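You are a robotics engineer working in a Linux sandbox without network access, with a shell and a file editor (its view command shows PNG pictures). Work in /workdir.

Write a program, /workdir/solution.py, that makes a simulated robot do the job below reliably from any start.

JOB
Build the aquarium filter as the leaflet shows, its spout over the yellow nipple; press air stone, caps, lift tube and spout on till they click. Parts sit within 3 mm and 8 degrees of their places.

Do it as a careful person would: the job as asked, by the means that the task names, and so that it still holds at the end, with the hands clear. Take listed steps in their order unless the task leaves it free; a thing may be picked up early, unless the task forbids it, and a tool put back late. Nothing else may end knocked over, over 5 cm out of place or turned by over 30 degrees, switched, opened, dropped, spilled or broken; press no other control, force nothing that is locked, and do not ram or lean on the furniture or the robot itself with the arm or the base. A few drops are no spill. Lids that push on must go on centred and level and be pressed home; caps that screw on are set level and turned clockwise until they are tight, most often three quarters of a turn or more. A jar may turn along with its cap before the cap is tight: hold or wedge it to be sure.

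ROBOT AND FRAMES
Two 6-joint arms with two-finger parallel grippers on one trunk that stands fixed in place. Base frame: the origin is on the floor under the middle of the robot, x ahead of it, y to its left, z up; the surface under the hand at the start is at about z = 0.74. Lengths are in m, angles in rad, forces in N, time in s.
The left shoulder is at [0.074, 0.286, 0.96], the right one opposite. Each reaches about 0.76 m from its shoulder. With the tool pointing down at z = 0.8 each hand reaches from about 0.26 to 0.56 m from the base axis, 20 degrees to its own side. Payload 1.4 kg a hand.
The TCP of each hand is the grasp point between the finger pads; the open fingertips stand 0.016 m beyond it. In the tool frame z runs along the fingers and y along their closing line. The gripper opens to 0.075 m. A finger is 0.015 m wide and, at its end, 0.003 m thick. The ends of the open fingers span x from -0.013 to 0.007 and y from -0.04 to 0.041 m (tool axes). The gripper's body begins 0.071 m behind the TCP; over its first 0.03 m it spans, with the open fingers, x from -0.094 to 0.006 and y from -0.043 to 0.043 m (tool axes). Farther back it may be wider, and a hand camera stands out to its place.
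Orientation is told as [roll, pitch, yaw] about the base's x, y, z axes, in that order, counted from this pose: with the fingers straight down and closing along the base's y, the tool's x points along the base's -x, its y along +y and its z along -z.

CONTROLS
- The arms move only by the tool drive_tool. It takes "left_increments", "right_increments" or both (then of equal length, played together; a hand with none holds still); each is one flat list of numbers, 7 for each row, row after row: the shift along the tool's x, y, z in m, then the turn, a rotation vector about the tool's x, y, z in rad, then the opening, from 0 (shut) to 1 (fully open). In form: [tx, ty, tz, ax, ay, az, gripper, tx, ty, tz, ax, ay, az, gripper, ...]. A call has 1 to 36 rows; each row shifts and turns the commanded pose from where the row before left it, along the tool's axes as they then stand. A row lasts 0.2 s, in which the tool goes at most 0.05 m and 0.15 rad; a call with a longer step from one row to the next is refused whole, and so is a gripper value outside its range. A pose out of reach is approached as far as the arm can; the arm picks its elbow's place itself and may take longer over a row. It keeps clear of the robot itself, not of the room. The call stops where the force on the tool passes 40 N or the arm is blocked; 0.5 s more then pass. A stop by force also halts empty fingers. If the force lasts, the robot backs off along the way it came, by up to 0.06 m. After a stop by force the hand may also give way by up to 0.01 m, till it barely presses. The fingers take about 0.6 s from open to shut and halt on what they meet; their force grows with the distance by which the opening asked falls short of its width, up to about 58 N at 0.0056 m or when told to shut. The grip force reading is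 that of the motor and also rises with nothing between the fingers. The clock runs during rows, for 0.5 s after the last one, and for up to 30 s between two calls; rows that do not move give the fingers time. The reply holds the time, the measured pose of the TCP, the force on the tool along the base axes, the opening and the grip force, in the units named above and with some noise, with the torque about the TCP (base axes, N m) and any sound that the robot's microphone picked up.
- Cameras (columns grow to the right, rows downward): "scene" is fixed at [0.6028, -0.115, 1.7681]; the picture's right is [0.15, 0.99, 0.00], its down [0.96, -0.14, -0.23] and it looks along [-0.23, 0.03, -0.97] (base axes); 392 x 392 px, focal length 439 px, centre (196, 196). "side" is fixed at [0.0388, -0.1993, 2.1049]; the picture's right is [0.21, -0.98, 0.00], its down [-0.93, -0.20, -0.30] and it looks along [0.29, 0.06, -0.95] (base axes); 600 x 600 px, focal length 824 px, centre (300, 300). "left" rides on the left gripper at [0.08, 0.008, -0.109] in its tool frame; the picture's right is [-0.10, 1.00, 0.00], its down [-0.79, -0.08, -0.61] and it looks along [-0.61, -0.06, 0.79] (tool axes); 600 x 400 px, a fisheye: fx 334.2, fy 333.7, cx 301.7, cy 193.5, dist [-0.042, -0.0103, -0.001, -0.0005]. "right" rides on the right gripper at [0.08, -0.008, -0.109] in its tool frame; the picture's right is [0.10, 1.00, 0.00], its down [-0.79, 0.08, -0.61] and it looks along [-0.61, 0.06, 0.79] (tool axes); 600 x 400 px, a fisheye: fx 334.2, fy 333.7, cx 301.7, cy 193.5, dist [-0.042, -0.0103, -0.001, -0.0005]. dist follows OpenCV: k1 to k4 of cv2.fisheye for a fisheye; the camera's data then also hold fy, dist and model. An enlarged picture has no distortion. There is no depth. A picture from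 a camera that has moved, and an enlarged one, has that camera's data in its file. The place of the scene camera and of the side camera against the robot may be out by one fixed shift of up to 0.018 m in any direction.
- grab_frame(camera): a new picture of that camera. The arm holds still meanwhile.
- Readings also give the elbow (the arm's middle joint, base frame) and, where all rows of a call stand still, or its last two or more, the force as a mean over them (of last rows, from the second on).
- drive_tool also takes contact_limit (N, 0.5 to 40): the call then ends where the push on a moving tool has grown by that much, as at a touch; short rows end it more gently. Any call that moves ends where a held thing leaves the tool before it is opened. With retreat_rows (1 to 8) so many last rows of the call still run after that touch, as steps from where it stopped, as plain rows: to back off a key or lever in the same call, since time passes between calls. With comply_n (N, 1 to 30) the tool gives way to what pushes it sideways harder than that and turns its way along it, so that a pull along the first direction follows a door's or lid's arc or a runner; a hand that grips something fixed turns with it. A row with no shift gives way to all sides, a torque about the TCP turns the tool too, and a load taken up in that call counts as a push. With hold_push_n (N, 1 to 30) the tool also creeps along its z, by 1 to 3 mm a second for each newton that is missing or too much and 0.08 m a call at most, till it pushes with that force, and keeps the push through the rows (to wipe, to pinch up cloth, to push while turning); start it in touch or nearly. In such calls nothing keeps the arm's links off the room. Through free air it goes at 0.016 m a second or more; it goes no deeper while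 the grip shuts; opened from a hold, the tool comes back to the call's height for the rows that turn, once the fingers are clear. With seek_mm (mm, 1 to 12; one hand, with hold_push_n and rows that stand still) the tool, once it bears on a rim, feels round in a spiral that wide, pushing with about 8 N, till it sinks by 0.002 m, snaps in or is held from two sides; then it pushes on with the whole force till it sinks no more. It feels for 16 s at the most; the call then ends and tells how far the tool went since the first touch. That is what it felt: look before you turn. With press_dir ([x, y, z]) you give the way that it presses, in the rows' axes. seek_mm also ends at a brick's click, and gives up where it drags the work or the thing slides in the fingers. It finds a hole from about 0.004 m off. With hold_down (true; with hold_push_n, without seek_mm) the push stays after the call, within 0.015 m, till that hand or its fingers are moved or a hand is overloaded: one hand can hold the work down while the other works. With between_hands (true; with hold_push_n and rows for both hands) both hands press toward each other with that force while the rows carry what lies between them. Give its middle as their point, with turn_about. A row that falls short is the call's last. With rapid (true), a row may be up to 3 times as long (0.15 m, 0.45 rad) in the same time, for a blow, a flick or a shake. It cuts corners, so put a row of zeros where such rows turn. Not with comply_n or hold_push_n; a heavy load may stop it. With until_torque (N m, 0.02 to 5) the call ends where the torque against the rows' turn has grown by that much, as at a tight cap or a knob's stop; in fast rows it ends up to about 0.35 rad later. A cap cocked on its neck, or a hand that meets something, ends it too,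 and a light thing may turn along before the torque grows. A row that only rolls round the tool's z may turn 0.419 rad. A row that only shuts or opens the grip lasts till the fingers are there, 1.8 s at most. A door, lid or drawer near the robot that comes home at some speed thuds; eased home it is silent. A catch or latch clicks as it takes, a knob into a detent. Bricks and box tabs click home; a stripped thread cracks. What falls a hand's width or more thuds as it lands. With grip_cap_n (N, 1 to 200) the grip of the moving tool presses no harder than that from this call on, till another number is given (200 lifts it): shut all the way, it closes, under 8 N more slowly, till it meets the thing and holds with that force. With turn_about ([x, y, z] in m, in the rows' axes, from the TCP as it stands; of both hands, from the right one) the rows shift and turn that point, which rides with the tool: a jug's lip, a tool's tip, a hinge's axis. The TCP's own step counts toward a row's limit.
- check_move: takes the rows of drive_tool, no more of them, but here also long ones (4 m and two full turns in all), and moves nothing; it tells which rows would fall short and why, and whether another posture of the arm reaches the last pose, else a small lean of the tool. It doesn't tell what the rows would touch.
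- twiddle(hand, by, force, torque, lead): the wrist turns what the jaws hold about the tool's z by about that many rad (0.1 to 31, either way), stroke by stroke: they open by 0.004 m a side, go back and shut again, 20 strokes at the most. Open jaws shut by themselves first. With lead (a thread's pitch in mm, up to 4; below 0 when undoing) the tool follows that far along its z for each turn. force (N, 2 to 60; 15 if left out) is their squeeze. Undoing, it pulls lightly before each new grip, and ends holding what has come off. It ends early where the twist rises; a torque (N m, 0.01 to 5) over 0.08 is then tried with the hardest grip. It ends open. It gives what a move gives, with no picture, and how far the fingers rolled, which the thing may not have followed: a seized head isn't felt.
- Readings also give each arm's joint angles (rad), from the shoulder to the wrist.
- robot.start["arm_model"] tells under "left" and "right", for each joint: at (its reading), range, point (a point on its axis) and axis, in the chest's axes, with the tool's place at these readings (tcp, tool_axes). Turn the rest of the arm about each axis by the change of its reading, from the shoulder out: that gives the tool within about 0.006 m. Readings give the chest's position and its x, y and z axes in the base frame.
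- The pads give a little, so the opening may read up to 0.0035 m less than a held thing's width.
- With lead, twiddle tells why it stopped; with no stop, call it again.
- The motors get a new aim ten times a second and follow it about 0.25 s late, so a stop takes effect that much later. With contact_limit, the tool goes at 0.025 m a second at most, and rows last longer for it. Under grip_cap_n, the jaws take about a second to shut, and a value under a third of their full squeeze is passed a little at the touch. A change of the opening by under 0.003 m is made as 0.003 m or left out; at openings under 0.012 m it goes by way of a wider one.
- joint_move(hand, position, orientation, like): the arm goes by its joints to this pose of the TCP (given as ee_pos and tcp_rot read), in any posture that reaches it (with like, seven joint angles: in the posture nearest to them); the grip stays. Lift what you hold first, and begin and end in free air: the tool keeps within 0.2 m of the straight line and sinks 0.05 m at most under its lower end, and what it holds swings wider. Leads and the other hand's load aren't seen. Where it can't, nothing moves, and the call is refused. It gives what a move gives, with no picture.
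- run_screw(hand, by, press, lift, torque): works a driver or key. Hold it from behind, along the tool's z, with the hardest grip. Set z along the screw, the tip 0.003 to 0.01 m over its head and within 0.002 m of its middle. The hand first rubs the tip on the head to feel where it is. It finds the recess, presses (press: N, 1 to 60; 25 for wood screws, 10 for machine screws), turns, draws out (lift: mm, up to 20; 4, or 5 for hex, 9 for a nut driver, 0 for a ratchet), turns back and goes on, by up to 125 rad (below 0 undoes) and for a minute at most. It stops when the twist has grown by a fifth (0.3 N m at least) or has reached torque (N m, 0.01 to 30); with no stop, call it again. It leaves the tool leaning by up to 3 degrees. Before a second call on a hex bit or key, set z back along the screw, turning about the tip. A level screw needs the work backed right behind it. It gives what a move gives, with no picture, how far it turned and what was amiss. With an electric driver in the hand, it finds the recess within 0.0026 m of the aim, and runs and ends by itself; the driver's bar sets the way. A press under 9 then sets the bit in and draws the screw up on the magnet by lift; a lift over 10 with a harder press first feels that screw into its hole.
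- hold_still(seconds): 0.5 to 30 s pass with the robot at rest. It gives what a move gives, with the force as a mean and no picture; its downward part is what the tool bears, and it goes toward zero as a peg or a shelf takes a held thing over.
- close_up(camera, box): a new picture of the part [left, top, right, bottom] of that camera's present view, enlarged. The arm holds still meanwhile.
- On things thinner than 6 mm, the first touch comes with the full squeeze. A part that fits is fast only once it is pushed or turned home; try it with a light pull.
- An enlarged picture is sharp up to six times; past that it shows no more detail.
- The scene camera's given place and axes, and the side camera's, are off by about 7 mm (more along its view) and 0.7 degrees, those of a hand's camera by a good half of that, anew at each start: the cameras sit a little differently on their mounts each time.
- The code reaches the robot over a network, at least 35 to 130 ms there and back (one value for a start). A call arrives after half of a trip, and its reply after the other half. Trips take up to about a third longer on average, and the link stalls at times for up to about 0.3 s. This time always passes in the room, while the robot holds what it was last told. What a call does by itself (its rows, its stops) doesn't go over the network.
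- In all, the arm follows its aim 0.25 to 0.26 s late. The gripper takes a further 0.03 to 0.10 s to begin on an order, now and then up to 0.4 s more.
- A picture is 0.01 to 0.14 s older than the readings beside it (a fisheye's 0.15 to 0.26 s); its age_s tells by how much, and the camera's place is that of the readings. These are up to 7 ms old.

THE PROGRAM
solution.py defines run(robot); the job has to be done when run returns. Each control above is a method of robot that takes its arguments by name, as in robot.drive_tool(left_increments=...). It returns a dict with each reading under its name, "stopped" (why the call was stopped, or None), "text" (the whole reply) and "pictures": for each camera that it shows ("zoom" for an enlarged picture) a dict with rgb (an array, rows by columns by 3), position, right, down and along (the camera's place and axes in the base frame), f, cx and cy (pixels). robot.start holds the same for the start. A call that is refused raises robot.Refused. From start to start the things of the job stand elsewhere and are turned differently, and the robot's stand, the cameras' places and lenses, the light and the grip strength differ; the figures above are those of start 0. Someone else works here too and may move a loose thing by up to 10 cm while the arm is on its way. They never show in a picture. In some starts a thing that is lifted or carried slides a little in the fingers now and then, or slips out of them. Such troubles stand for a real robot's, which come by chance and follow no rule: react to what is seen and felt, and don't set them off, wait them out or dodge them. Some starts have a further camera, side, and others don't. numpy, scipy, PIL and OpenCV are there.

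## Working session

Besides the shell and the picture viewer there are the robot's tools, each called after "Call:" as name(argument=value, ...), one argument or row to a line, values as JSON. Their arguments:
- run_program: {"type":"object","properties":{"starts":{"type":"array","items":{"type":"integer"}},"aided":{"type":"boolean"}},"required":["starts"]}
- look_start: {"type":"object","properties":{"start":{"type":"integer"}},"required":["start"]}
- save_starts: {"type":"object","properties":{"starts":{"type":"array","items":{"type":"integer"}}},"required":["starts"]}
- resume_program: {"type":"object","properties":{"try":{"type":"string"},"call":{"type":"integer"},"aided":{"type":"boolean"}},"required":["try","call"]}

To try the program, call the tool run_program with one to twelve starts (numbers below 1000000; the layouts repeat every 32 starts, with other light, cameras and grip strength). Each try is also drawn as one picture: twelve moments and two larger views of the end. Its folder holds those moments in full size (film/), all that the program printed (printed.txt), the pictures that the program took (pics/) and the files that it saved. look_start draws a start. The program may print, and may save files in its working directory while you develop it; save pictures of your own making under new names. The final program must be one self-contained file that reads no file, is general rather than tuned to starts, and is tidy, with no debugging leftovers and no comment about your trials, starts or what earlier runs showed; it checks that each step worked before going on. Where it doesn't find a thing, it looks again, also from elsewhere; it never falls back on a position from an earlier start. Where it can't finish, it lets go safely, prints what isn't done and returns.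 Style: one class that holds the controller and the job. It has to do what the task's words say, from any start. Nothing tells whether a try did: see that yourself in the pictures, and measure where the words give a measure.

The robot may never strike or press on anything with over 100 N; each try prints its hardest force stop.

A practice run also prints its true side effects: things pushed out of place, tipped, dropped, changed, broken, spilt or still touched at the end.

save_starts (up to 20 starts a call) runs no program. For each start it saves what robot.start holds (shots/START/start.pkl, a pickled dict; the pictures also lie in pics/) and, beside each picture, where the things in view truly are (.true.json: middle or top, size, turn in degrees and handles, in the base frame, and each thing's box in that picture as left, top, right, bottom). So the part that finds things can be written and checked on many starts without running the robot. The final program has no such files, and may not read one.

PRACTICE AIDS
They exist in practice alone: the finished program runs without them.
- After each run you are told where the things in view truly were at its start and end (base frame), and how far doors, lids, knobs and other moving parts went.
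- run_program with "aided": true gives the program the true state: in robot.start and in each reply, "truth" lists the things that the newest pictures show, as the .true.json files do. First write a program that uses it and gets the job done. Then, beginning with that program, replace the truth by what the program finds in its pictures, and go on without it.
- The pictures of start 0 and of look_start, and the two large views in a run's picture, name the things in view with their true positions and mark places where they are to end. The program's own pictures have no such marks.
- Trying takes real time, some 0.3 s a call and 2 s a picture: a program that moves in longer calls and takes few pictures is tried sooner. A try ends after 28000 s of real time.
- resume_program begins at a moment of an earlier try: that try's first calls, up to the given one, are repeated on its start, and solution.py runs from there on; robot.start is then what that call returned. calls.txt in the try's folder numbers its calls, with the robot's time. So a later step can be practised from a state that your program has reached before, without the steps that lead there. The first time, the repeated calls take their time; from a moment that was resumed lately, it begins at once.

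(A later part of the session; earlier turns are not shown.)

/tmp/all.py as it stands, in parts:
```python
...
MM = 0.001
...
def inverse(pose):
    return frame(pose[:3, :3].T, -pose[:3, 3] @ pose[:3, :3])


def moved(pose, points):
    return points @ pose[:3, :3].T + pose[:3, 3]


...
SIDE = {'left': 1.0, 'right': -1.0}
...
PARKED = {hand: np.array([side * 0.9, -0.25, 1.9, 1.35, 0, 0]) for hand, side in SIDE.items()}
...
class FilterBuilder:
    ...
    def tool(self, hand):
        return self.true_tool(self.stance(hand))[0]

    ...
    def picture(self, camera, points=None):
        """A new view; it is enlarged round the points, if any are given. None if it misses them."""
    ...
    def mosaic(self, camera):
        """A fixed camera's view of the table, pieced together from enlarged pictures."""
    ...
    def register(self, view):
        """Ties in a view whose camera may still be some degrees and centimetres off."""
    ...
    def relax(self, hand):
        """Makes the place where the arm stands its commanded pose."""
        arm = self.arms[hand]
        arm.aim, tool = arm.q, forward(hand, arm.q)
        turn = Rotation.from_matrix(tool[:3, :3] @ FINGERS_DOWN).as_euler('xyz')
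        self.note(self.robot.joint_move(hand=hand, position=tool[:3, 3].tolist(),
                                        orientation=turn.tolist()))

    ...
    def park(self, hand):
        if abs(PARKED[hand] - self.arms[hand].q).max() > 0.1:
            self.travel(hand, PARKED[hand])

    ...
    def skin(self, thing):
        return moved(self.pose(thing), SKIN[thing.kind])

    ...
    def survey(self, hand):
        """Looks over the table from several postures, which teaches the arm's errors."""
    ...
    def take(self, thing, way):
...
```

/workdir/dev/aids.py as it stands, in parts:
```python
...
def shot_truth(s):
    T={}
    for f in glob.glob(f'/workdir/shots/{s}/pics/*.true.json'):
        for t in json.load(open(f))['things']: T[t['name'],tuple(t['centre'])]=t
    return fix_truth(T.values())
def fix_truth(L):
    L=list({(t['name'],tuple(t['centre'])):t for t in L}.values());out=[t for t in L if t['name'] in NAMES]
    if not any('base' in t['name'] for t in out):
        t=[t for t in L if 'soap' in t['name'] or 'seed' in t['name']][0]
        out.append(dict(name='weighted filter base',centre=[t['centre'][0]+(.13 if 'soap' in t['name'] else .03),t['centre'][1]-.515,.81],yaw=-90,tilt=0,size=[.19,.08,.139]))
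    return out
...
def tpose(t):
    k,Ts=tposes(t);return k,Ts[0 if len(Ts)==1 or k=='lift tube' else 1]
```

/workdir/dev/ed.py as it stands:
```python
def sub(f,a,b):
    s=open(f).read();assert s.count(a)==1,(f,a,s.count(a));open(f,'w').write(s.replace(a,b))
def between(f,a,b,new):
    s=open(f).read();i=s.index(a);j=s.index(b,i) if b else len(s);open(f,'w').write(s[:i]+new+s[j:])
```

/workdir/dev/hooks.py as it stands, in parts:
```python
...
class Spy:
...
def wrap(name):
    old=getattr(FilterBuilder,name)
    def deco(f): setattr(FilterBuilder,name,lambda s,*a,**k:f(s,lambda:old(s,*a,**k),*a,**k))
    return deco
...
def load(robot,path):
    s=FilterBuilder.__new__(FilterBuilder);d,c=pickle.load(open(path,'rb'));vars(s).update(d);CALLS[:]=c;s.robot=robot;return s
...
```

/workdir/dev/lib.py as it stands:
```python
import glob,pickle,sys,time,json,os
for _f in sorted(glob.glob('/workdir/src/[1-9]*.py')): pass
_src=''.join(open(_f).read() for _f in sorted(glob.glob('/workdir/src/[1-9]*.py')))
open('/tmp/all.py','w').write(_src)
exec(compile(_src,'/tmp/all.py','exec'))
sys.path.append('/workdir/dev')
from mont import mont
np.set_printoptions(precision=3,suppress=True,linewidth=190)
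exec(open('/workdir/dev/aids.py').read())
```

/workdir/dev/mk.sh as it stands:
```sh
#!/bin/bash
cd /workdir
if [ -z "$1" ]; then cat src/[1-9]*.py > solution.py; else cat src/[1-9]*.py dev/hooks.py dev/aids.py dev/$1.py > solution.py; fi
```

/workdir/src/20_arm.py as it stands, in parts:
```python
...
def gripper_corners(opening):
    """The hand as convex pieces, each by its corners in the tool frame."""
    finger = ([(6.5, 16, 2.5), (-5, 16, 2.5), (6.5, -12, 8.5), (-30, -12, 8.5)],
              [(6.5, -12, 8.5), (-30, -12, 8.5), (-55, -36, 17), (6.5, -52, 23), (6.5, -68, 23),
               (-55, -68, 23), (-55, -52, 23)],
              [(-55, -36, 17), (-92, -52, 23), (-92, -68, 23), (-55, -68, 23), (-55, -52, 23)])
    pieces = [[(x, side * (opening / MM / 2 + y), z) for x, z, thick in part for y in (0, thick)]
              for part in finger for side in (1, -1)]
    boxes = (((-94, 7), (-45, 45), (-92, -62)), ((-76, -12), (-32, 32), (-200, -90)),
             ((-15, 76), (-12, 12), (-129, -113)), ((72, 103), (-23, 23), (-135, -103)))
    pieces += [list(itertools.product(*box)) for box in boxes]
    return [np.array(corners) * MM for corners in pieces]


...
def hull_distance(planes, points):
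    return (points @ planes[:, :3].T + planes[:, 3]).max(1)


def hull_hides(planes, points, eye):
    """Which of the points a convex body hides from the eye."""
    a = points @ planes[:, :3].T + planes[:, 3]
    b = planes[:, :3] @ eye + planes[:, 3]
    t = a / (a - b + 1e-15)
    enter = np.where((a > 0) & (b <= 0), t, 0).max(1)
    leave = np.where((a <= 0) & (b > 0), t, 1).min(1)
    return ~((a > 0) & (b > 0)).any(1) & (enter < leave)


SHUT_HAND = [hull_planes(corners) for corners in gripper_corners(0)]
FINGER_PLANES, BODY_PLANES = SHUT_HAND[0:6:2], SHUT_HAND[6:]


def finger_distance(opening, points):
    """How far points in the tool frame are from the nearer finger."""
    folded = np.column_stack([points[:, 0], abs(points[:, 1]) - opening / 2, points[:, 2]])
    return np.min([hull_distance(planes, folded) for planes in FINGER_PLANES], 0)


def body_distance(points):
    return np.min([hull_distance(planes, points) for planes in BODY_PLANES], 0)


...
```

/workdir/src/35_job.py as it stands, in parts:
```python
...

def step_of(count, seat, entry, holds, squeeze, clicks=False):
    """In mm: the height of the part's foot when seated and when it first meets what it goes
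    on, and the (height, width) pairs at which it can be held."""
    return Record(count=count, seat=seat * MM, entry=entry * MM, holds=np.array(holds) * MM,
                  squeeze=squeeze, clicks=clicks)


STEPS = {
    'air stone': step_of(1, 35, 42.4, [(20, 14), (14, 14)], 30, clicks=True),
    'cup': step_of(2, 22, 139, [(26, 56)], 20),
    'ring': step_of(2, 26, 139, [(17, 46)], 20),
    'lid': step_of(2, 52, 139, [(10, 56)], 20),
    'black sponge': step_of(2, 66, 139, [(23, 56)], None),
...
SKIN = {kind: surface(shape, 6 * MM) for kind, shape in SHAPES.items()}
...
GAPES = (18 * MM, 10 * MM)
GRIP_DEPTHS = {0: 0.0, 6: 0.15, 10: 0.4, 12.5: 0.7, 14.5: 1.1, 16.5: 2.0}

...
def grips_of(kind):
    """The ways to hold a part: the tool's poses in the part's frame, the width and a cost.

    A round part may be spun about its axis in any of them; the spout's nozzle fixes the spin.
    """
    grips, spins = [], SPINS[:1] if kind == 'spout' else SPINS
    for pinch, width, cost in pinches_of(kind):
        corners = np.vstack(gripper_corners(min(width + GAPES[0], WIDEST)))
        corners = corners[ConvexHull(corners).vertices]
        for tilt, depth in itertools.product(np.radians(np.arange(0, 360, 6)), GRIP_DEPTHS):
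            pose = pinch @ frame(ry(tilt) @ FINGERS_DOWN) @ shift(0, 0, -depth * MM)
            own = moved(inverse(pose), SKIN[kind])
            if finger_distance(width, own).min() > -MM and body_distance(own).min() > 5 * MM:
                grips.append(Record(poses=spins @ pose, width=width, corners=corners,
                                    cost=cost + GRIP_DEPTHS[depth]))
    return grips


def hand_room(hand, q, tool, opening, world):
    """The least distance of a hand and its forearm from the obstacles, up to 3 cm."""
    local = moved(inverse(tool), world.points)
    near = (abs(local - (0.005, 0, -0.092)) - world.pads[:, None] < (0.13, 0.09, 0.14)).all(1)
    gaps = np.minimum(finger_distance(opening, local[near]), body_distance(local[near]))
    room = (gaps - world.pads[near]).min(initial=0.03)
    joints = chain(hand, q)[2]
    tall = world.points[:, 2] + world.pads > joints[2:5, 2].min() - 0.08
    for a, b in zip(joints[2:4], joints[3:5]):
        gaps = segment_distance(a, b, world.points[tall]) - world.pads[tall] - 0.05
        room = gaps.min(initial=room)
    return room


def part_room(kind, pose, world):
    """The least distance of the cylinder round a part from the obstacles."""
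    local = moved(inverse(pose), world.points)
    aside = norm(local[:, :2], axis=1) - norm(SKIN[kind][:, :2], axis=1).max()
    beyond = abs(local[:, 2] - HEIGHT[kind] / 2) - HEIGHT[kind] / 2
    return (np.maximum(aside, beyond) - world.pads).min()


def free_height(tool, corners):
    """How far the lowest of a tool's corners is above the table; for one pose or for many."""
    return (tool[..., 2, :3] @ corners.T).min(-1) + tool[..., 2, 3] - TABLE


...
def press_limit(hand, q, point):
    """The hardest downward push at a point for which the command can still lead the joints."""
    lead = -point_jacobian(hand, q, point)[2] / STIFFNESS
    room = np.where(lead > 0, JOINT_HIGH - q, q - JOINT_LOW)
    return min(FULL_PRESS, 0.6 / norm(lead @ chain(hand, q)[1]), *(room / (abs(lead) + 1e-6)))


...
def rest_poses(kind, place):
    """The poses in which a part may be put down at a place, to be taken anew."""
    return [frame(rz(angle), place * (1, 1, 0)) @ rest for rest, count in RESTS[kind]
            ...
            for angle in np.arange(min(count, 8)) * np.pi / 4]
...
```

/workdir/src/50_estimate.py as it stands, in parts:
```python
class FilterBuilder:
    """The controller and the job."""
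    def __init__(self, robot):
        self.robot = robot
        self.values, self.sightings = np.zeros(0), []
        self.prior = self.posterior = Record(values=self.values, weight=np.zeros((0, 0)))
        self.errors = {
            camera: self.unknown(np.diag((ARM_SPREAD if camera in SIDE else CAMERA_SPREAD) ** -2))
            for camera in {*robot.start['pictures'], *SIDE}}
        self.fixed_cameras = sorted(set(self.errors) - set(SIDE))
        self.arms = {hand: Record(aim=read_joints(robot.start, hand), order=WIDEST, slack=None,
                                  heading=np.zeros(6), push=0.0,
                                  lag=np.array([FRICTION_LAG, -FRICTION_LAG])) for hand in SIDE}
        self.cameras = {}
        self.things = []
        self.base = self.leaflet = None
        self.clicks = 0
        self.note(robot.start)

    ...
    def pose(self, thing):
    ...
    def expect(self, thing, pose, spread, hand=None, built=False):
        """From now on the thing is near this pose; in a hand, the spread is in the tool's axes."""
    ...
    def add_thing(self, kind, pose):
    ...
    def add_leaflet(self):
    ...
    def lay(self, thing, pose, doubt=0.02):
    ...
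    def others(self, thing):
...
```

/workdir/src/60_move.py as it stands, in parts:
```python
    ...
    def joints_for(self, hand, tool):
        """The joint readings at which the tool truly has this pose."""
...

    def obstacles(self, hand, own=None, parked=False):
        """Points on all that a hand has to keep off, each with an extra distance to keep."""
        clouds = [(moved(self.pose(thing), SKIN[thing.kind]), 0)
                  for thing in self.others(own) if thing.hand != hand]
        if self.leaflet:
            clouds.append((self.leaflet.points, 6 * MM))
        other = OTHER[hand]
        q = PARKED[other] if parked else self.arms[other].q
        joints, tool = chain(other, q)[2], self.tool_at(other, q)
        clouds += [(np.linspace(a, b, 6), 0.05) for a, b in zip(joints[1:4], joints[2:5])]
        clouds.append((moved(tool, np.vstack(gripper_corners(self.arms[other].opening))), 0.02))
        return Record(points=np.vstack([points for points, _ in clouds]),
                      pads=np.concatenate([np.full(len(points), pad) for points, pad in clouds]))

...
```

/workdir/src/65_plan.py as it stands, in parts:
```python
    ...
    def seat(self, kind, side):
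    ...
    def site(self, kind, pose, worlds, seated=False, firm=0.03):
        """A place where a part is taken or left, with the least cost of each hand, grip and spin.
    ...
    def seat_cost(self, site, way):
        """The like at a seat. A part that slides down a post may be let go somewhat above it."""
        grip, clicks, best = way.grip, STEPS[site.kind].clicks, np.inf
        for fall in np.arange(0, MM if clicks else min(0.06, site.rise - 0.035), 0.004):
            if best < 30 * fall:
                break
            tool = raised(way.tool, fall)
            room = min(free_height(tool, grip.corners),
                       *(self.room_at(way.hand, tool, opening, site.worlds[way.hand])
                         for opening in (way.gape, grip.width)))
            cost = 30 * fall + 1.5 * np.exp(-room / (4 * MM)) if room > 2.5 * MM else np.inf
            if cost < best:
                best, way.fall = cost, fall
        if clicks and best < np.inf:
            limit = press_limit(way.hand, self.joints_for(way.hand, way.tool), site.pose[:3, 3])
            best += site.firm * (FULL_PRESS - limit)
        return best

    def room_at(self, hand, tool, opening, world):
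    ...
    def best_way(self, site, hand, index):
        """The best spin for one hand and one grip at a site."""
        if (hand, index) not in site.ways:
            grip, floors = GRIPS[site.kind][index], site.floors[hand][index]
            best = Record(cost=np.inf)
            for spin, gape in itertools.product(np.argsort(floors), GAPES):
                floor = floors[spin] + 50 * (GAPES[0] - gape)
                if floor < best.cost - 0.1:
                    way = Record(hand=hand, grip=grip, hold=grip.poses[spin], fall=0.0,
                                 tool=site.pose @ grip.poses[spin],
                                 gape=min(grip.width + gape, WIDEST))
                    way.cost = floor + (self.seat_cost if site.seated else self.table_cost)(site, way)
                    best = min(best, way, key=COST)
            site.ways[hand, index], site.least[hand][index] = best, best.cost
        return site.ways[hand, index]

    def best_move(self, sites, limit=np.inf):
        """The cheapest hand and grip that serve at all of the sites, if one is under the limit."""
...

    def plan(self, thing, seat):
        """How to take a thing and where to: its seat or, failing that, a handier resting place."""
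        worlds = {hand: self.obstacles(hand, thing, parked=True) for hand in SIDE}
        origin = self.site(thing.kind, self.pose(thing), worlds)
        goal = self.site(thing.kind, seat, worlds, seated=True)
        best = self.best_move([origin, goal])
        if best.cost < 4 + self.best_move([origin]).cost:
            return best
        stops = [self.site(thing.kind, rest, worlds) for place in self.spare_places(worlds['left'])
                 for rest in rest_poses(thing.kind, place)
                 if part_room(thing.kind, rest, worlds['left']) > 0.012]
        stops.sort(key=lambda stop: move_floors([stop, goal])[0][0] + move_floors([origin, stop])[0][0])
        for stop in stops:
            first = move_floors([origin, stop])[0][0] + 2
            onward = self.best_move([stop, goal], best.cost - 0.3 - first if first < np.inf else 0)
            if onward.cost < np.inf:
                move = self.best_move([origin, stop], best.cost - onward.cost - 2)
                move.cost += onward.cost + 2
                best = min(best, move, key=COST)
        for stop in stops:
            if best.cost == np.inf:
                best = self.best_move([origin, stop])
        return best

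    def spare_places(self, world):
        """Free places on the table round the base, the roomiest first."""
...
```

```bash
cd /workdir && cat > /tmp/e.py <<'EOF'
exec(open('/workdir/dev/ed.py').read())
f='src/20_arm.py'
sub(f,"""             ((-15, 76), (-12, 12), (-129, -113)), ((72, 103), (-23, 23), (-135, -103)))
    pieces += [list(itertools.product(*box)) for box in boxes]
""","""             ((-15, 76), (-12, 12), (-129, -113)))
    pieces += [list(itertools.product(*box)) for box in boxes]
    camera = ((88, -103), (101, -121), (85, -134), (71, -116))
    pieces.append([(x, y, z) for x, z in camera for y in (-23, 23)])
""")
sub(f,"    return (points @ planes[:, :3].T + planes[:, 3]).max(1)","    return (planes[:, :3] @ points.T + planes[:, 3:]).max(0)")
between(f,"    a = points @ planes[:, :3].T + planes[:, 3]","\n\nSHUT_HAND","""    a = planes[:, :3] @ points.T + planes[:, 3:]
    b = planes[:, :3] @ eye[:, None] + planes[:, 3:]
    t = a / (a - b + 1e-15)
    enter = np.where((a > 0) & (b <= 0), t, 0).max(0)
    leave = np.where((a <= 0) & (b > 0), t, 1).min(0)
    return ~((a > 0) & (b > 0)).any(0) & (enter < leave)
""")
f='src/35_job.py'
sub(f,"GRIP_DEPTHS =","GRIP_TILTS = np.radians([*range(0, 360, 6), -51, -52.5, -55.5, -57])\nGRIP_DEPTHS =")
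sub(f,"itertools.product(np.radians(np.arange(0, 360, 6)), GRIP_DEPTHS)","itertools.product(GRIP_TILTS, GRIP_DEPTHS)")
between(f,"    local = moved(inverse(tool), world.points)\n    near","    joints = chain",'''    local = (tool[:3, :3].T @ (world.points - tool[:3, 3]).T).T
    x, y, z = abs(local - (0.005, 0, -0.092)).T - world.pads
    near = (x < 0.13) & (y < 0.09) & (z < 0.14)
    gaps = np.minimum(finger_distance(opening, local[near]), body_distance(local[near]))
    room = (gaps - world.pads[near]).min(initial=0.03)
''')
EOF
python3 /tmp/e.py; python3 dev/t_plan4.py | cut -c1-420 | grep -v "'at'"; python3 -c "
exec(open('/workdir/dev/lib.py').read())
print({k:len(g) for k,g in SKIN.items()})"
```

```text
4 cap [ 0.752 -0.221  0.74 ] (0, 0.4) 121mm t18 h1.2 q0.24 | (0, 0.7) -12mm t52 h1.2 q0.67 | (0, 1.1) -23mm t56 h2.0 q0.84 | (0, 2.0) -24mm t56 h3.1 q0.86
6 lid [ 0.762 -0.345  0.74 ] (0, 0.4) -8mm t54 h1.2 q0.60 | (0, 0.7) -15mm t56 h2.4 q0.72 | (0, 1.1) -17mm t56 h3.5 q0.75 | (0, 2.0) -18mm t56 h4.6 q0.78
26 cap [ 0.754 -0.234  0.74 ] (0, 0.4) 122mm t18 h1.2 q0.24 | (0, 0.7) -11mm t52 h1.2 q0.66 | (0, 1.1) -22mm t56 h2.0 q0.83 | (0, 2.0) -24mm t56 h3.1 q0.85
27 blue sponge [0.756 0.216 0.74 ] (0, 0.15) -12mm t56 h3.7 q0.67 | (0, 0.4) -19mm t57 h1.6 q0.79 | (0, 0.7) -22mm t57 h3.0 q0.82 | (0, 1.1) -23mm t57 h4.1 q0.84 | (0, 2.0) -25mm t57 h5.2 q0.87
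14 cap [ 0.777 -0.414  0.74 ] (0, 0.4) 149mm t18 h1.2 q0.24 | (0, 0.7) 17mm t52 h1.2 q0.24 | (0, 1.1) 7mm t56 h2.0 q0.24 | (0, 2.0) 5mm t56 h3.1 q0.24
15 air stone [0.743 0.273 0.747] (0, 0.7) 116mm t18 h1.7 q0.24 | (0, 1.0) 119mm t18 h1.7 q0.24 | (0, 1.1) 59mm t42 h1.5 q0.24 | (0, 1.4) 61mm t42 h1.5 q0.24 | (0, 1.7) 95mm t23 h1.3 q0.24 | (0, 2.0) 34mm t54 h2.0 q0.24 | (0, 2.1) 20mm t45 h1.3 q0.24 | (0, 2.3) 36mm t54 h2.0 q0.24 | (0, 3.0) -11mm t56 h1.6 q0.65 | (1, 2.0) 77mm t19 h1.4 q0.24 | (1, 2.3) 81mm t19 h1.4 q0.24
13 black sponge [0.745 0.291 0.74 ] (0, 0.0) -27mm t57 h4.2 q0.89 | (0, 0.15) -32mm t57 h7.5 q0.95 | (0, 0.4) -36mm t57 h9.6 q0.99 | (0, 0.7) -46mm t60 h2.3 q1.09 | (0, 1.1) -48mm t60 h3.3 q1.11 | (0, 2.0) -50mm t60 h4.3 q1.13
Sun Jan  3 03:27:20 2027    /tmp/p

         5228458 function calls in 32.369 seconds

   Ordered by: cumulative time
   List reduced from 156 to 14 due to restriction <14>

   ncalls  tottime  percall  cumtime  percall filename:lineno(function)
        1    0.000    0.000   32.369   32.369 {built-in method builtins.exec}
        1    0.002    0.002   32.369   32.369 <string>:1(<module>)
        1    0.008    0.008   32.367   32.367 /tmp/all.py:1360(plan)
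       62    0.029    0.000   29.806    0.481 /tmp/all.py:1345(best_move)
     1368    0.218    0.000   29.700    0.022 /tmp/all.py:1329(best_way)
    12922    0.060    0.000   28.903    0.002 /tmp/all.py:1326(room_at)
     5133    0.104    0.000   25.706    0.005 /tmp/all.py:1308(seat_cost)
    15399    0.030    0.000   25.335    0.002 /tmp/all.py:1316(<genexpr>)
    12922    7.563    0.001   23.170    0.002 /tmp/all.py:513(hand_room)
    25844    5.093    0.000    9.153    0.000 /tmp/all.py:266(segment_distance)
    13007    0.133    0.000    5.702    0.000 /tmp/all.py:1084(joints_for)
   306374    4.476    0.000    4.476    0.000 {method 'reduce' of 'numpy.ufunc' objects}
    90454    2.991    0.000    3.731    0.000 /tmp/all.py:238(hull_distance)
     1534    0.040    0.000    3.730    0.002 /tmp/all.py:1295(table_cost)


{'base': 2341, 'air stone': 144, 'cup': 494, 'ring': 261, 'lid': 288, 'black sponge': 416, 'blue sponge': 340, 'cap': 114, 'lift tube': 710, 'spout': 385}
```

```bash
cd /workdir && cat > /tmp/e.py <<'EOF'
exec(open('/workdir/dev/ed.py').read())
f='src/35_job.py'
sub(f,"""    for a, b in zip(joints[2:4], joints[3:5]):
        gaps""","""    for a, b in zip(joints[2:4], joints[3:5]) if room > 0 else ():
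        gaps""")
sub(f,"""def step_of(count, seat, entry, holds, squeeze, clicks=False):""","""def step_of(sides, seat, entry, holds, squeeze, clicks=False):""")
sub(f,"Record(count=count, seat","Record(sides=sides, seat")
s=open(f).read().replace("step_of(1,","step_of(MIDDLE,").replace("step_of(2,","step_of(POSTS,").replace("STEPS = {","MIDDLE, POSTS = (0,), (1, -1)\nSTEPS = {");open(f,'w').write(s)
f='src/60_move.py'
sub(f,"def obstacles(self, hand, own=None, parked=False):","def obstacles(self, hand, own=None, parked=False, more=()):")
sub(f,"""        clouds = [(moved(self.pose(thing), SKIN[thing.kind]), 0)
                  for thing in self.others(own) if thing.hand != hand]
""","""        clouds = [(self.skin(thing), 0) for thing in self.others(own) if thing.hand != hand]
        clouds += [(points, 0) for points in more]
""")
f='src/65_plan.py'
sub(f,"""            room = min(free_height(tool, grip.corners),
                       *(self.room_at(way.hand, tool, opening, site.worlds[way.hand])
                         for opening in (way.gape, grip.width)))
""","""            room = free_height(tool, grip.corners)
            for opening in (way.gape, grip.width):
                if room > 2.5 * MM:
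                    room = min(room, self.room_at(way.hand, tool, opening, site.worlds[way.hand]))
""")
sub(f,"way = Record(hand=hand, grip=grip, hold=grip.poses[spin], fall=0.0,\n                                 tool=site.pose @ grip.poses[spin],",
"way = Record(hand=hand, index=index, grip=grip, hold=grip.poses[spin],\n                                 tool=site.pose @ grip.poses[spin], fall=0.0,")
between(f,"    def plan(self","        stops.sort(",'''    def worlds(self, thing, in_turn=False):
        """Each hand's obstacles; in the thing's turn, with all that is built in before it."""
        before = list(STEPS)[:list(STEPS).index(thing.kind)] if in_turn else []
        more = [moved(self.seat(kind, side), SKIN[kind])
                for kind in before for side in STEPS[kind].sides if (kind, side) not in self.done]
        return {hand: self.obstacles(hand, thing, True, more) for hand in SIDE}

    def taking_cost(self, thing, in_turn=False):
        return self.best_move([self.site(thing.kind, self.pose(thing), self.worlds(thing, in_turn))]).cost

    def stops(self, kind, worlds):
        return [self.site(kind, rest, worlds) for place in self.spare_places(worlds['left'])
                for rest in rest_poses(kind, place) if part_room(kind, rest, worlds['left']) > 0.012]

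    def plan(self, thing, side, aside=False):
        """How to take a thing and where to: its seat or else a handier resting place."""
        worlds = self.worlds(thing, in_turn=True)
        origin = self.site(thing.kind, self.pose(thing), self.worlds(thing))
        goal = self.site(thing.kind, self.seat(thing.kind, side), worlds, seated=True)
        best = Record(cost=np.inf) if aside else self.best_move([origin, goal])
        if best.cost <= 4 + self.best_move([origin]).cost:
            return best
        stops = self.stops(thing.kind, worlds)
''')
sub('src/50_estimate.py',"        self.things = []\n","        self.things, self.done = [], {}\n")
EOF
python3 /tmp/e.py; cat > dev/t_plan.py <<'EOF'
exec(open('/workdir/dev/lib.py').read())
for s in map(int,sys.argv[1:]):
    B=FilterBuilder(Record(start=pickle.load(open(f'/workdir/shots/{s}/start.pkl','rb'))))
    for h in SIDE: B.arms[h].q=PARKED[h]
    for t in shot_truth(s):
        k,T=tpose(t)
        if k=='air stone': T[2,3]=.747
        th=B.add_thing(k,T)
        if k=='base': B.base=th;B.add_leaflet()
    out=[];t0=time.time()
    fmt=lambda m:' %.1f%s(%d,%d>%d)'%(m.cost,m.take.hand[0],*np.degrees([np.arccos(-m.take.tool[2,2]),np.arcsin(abs(m.take.tool[2,1])),np.arccos(-m.leave.tool[2,2])]).round())
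    for th in B.others(B.base):
        c=B.taking_cost(th,True)
        if c>4 and c>B.taking_cost(th)+1.5:
            m=B.plan(th,STEPS[th.kind].sides[0],True);out.append('EARLY %s %.1f'%(th.kind,c)+(fmt(m) if m.cost<np.inf else 'FAIL'))
            if m.cost<np.inf: B.lay(th,m.goal.pose)
    for k,step in STEPS.items():
        for side in step.sides:
            L=[t for t in B.things if t.kind==k and not t.built]
            if not L: out.append(k+' unseen');continue
            th=max(L,key=lambda t:B.pose(t)[1,3]*side);o=''
            for i in range(4):
                m=B.plan(th,side)
                if m.cost==np.inf: o+=' FAIL%s'%B.pose(th)[:2,2:].T.round(2).tolist();break
                o+=fmt(m)
                if m.goal.seated: break
                B.lay(th,m.goal.pose)
            B.expect(th,B.seat(k,side),[MM]*6,built=True);B.done[k,side]=th
            if step.clicks:
                m2=B.best_move([B.site(k,B.seat(k,side),B.worlds(th),True,.3)]);w=m2.take
                o+=' P%.0f/%d'%(press_limit(w.hand,B.joints_for(w.hand,w.tool),B.seat(k,side)[:3,3]),np.degrees(np.arccos(-w.tool[2,2])))
            if len(step.sides)==1 or m.cost>2.8 or i: out.append(k[:4]+o)
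    print(s,'%.0fs'%(time.time()-t0),' | '.join(out),flush=True)
EOF
(OMP_NUM_THREADS=1 nohup python3 dev/t_plan.py 4 6 7 15 26 27 14 0 1 2 3 5 8 9 10 11 12 13 16 17 18 19 20 21 22 23 24 25 28 29 30 31 > /tmp/a.txt 2>&1 &) ; sleep 200; cat /tmp/a.txt; ls runs/012_start0/pics | head -50 | tr '\n' ' '; ls runs/011_start21 | tr '\n' ' '; ls runs
```

```text
4 67s EARLY spout inf 8.3r(34,0>34) | air  3.3r(42,0>48) P34/12 | cap 5.1r(56,0>56) P34/23 | lift 4.5l(2,0>90) P34/23 | spou 4.4r(26,10>66) P34/23
6 52s EARLY spout inf 9.8r(32,0>32) | air  5.0l(24,0>66) P34/23 | lid 4.2r(54,0>54) | lift 3.4l(32,0>60) P34/30 | spou 4.1r(49,10>42) P33/30
7 51s air  3.6r(24,0>66) P34/23 | lift 2.4l(50,0>42) P34/30 | spou 9.6l(50,0>50) 4.4r(31,10>60) P33/30
000_left.json 000_left.png 000_right.json 000_right.png 000_scene.json 000_scene.png 000_side.json 000_side.png 006_scene.json 006_scene.png 007_zoom.json 007_zoom.png 008_zoom.json 008_zoom.png 009_zoom.json 009_zoom.png 010_zoom.json 010_zoom.png 011_zoom.json 011_zoom.png 012_zoom.json 012_zoom.png 013_zoom.json 013_zoom.png 014_zoom.json 014_zoom.png 015_zoom.json 015_zoom.png 016_zoom.json 016_zoom.png 017_zoom.json 017_zoom.png 018_zoom.json 018_zoom.png 019_side.json 019_side.png 020_zoom.json 020_zoom.png 021_zoom.json 021_zoom.png 022_zoom.json 022_zoom.png 023_zoom.json 023_zoom.png 024_zoom.json 024_zoom.png 025_zoom.json 025_zoom.png 026_zoom.json 026_zoom.png calls.txt ck_end.pkl film film.png log.txt pics printed.txt replies.pkl solution.py 003_start21
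003_start29
003_start3
004_start0
005_start0
005_start21
006_start11
006_start16
006_start23
006_start27
007_start0
008_start0
009_start0
010_start0
011_start0
011_start21
012_start0
013_start0
014_start0
015_start0
016_start0
```

```bash
cd /workdir && cat >> dev/hooks.py <<'EOF'
VIEWS=open('views.pkl','wb');KEEP=[True]
@wrap('prepared')
def _(s,go,camera,picture):
    if KEEP[0]: pickle.dump((camera,{**picture,'rgb':cv2.imencode('.png',np.uint8(np.round(picture['rgb'])))[1]},{h:(a.q,a.heading,a.opening) for h,a in s.arms.items()}),VIEWS);VIEWS.flush()
    return go()
EOF
cat > dev/x2.py <<'EOF'
def run(robot):
    robot=Spy(robot);B=FilterBuilder(robot)
    for h in SIDE: B.relax(h)
    for h in SIDE: B.park(h)
    L=list(robot.start['truth']);V=[]
    for c in B.fixed_cameras: robot.grab_frame(camera=c);L+=robot.truth;V.append(B.mosaic(c))
    for t in fix_truth(L):
        k,T=tpose(t)
        if k=='air stone': T[2,3]=.747
        th=B.add_thing(k,T)
        if k=='base': B.base=th;B.add_leaflet()
    for v in V: B.register(v)
    for h in SIDE: B.survey(h)
    pickle.dump(({**robot.start,'pictures':dict.fromkeys(robot.start['pictures'])},[(t.kind,B.pose(t)) for t in B.things]),open('truth.pkl','wb'))
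EOF
dev/mk.sh x2
```

```text
(no output)
```

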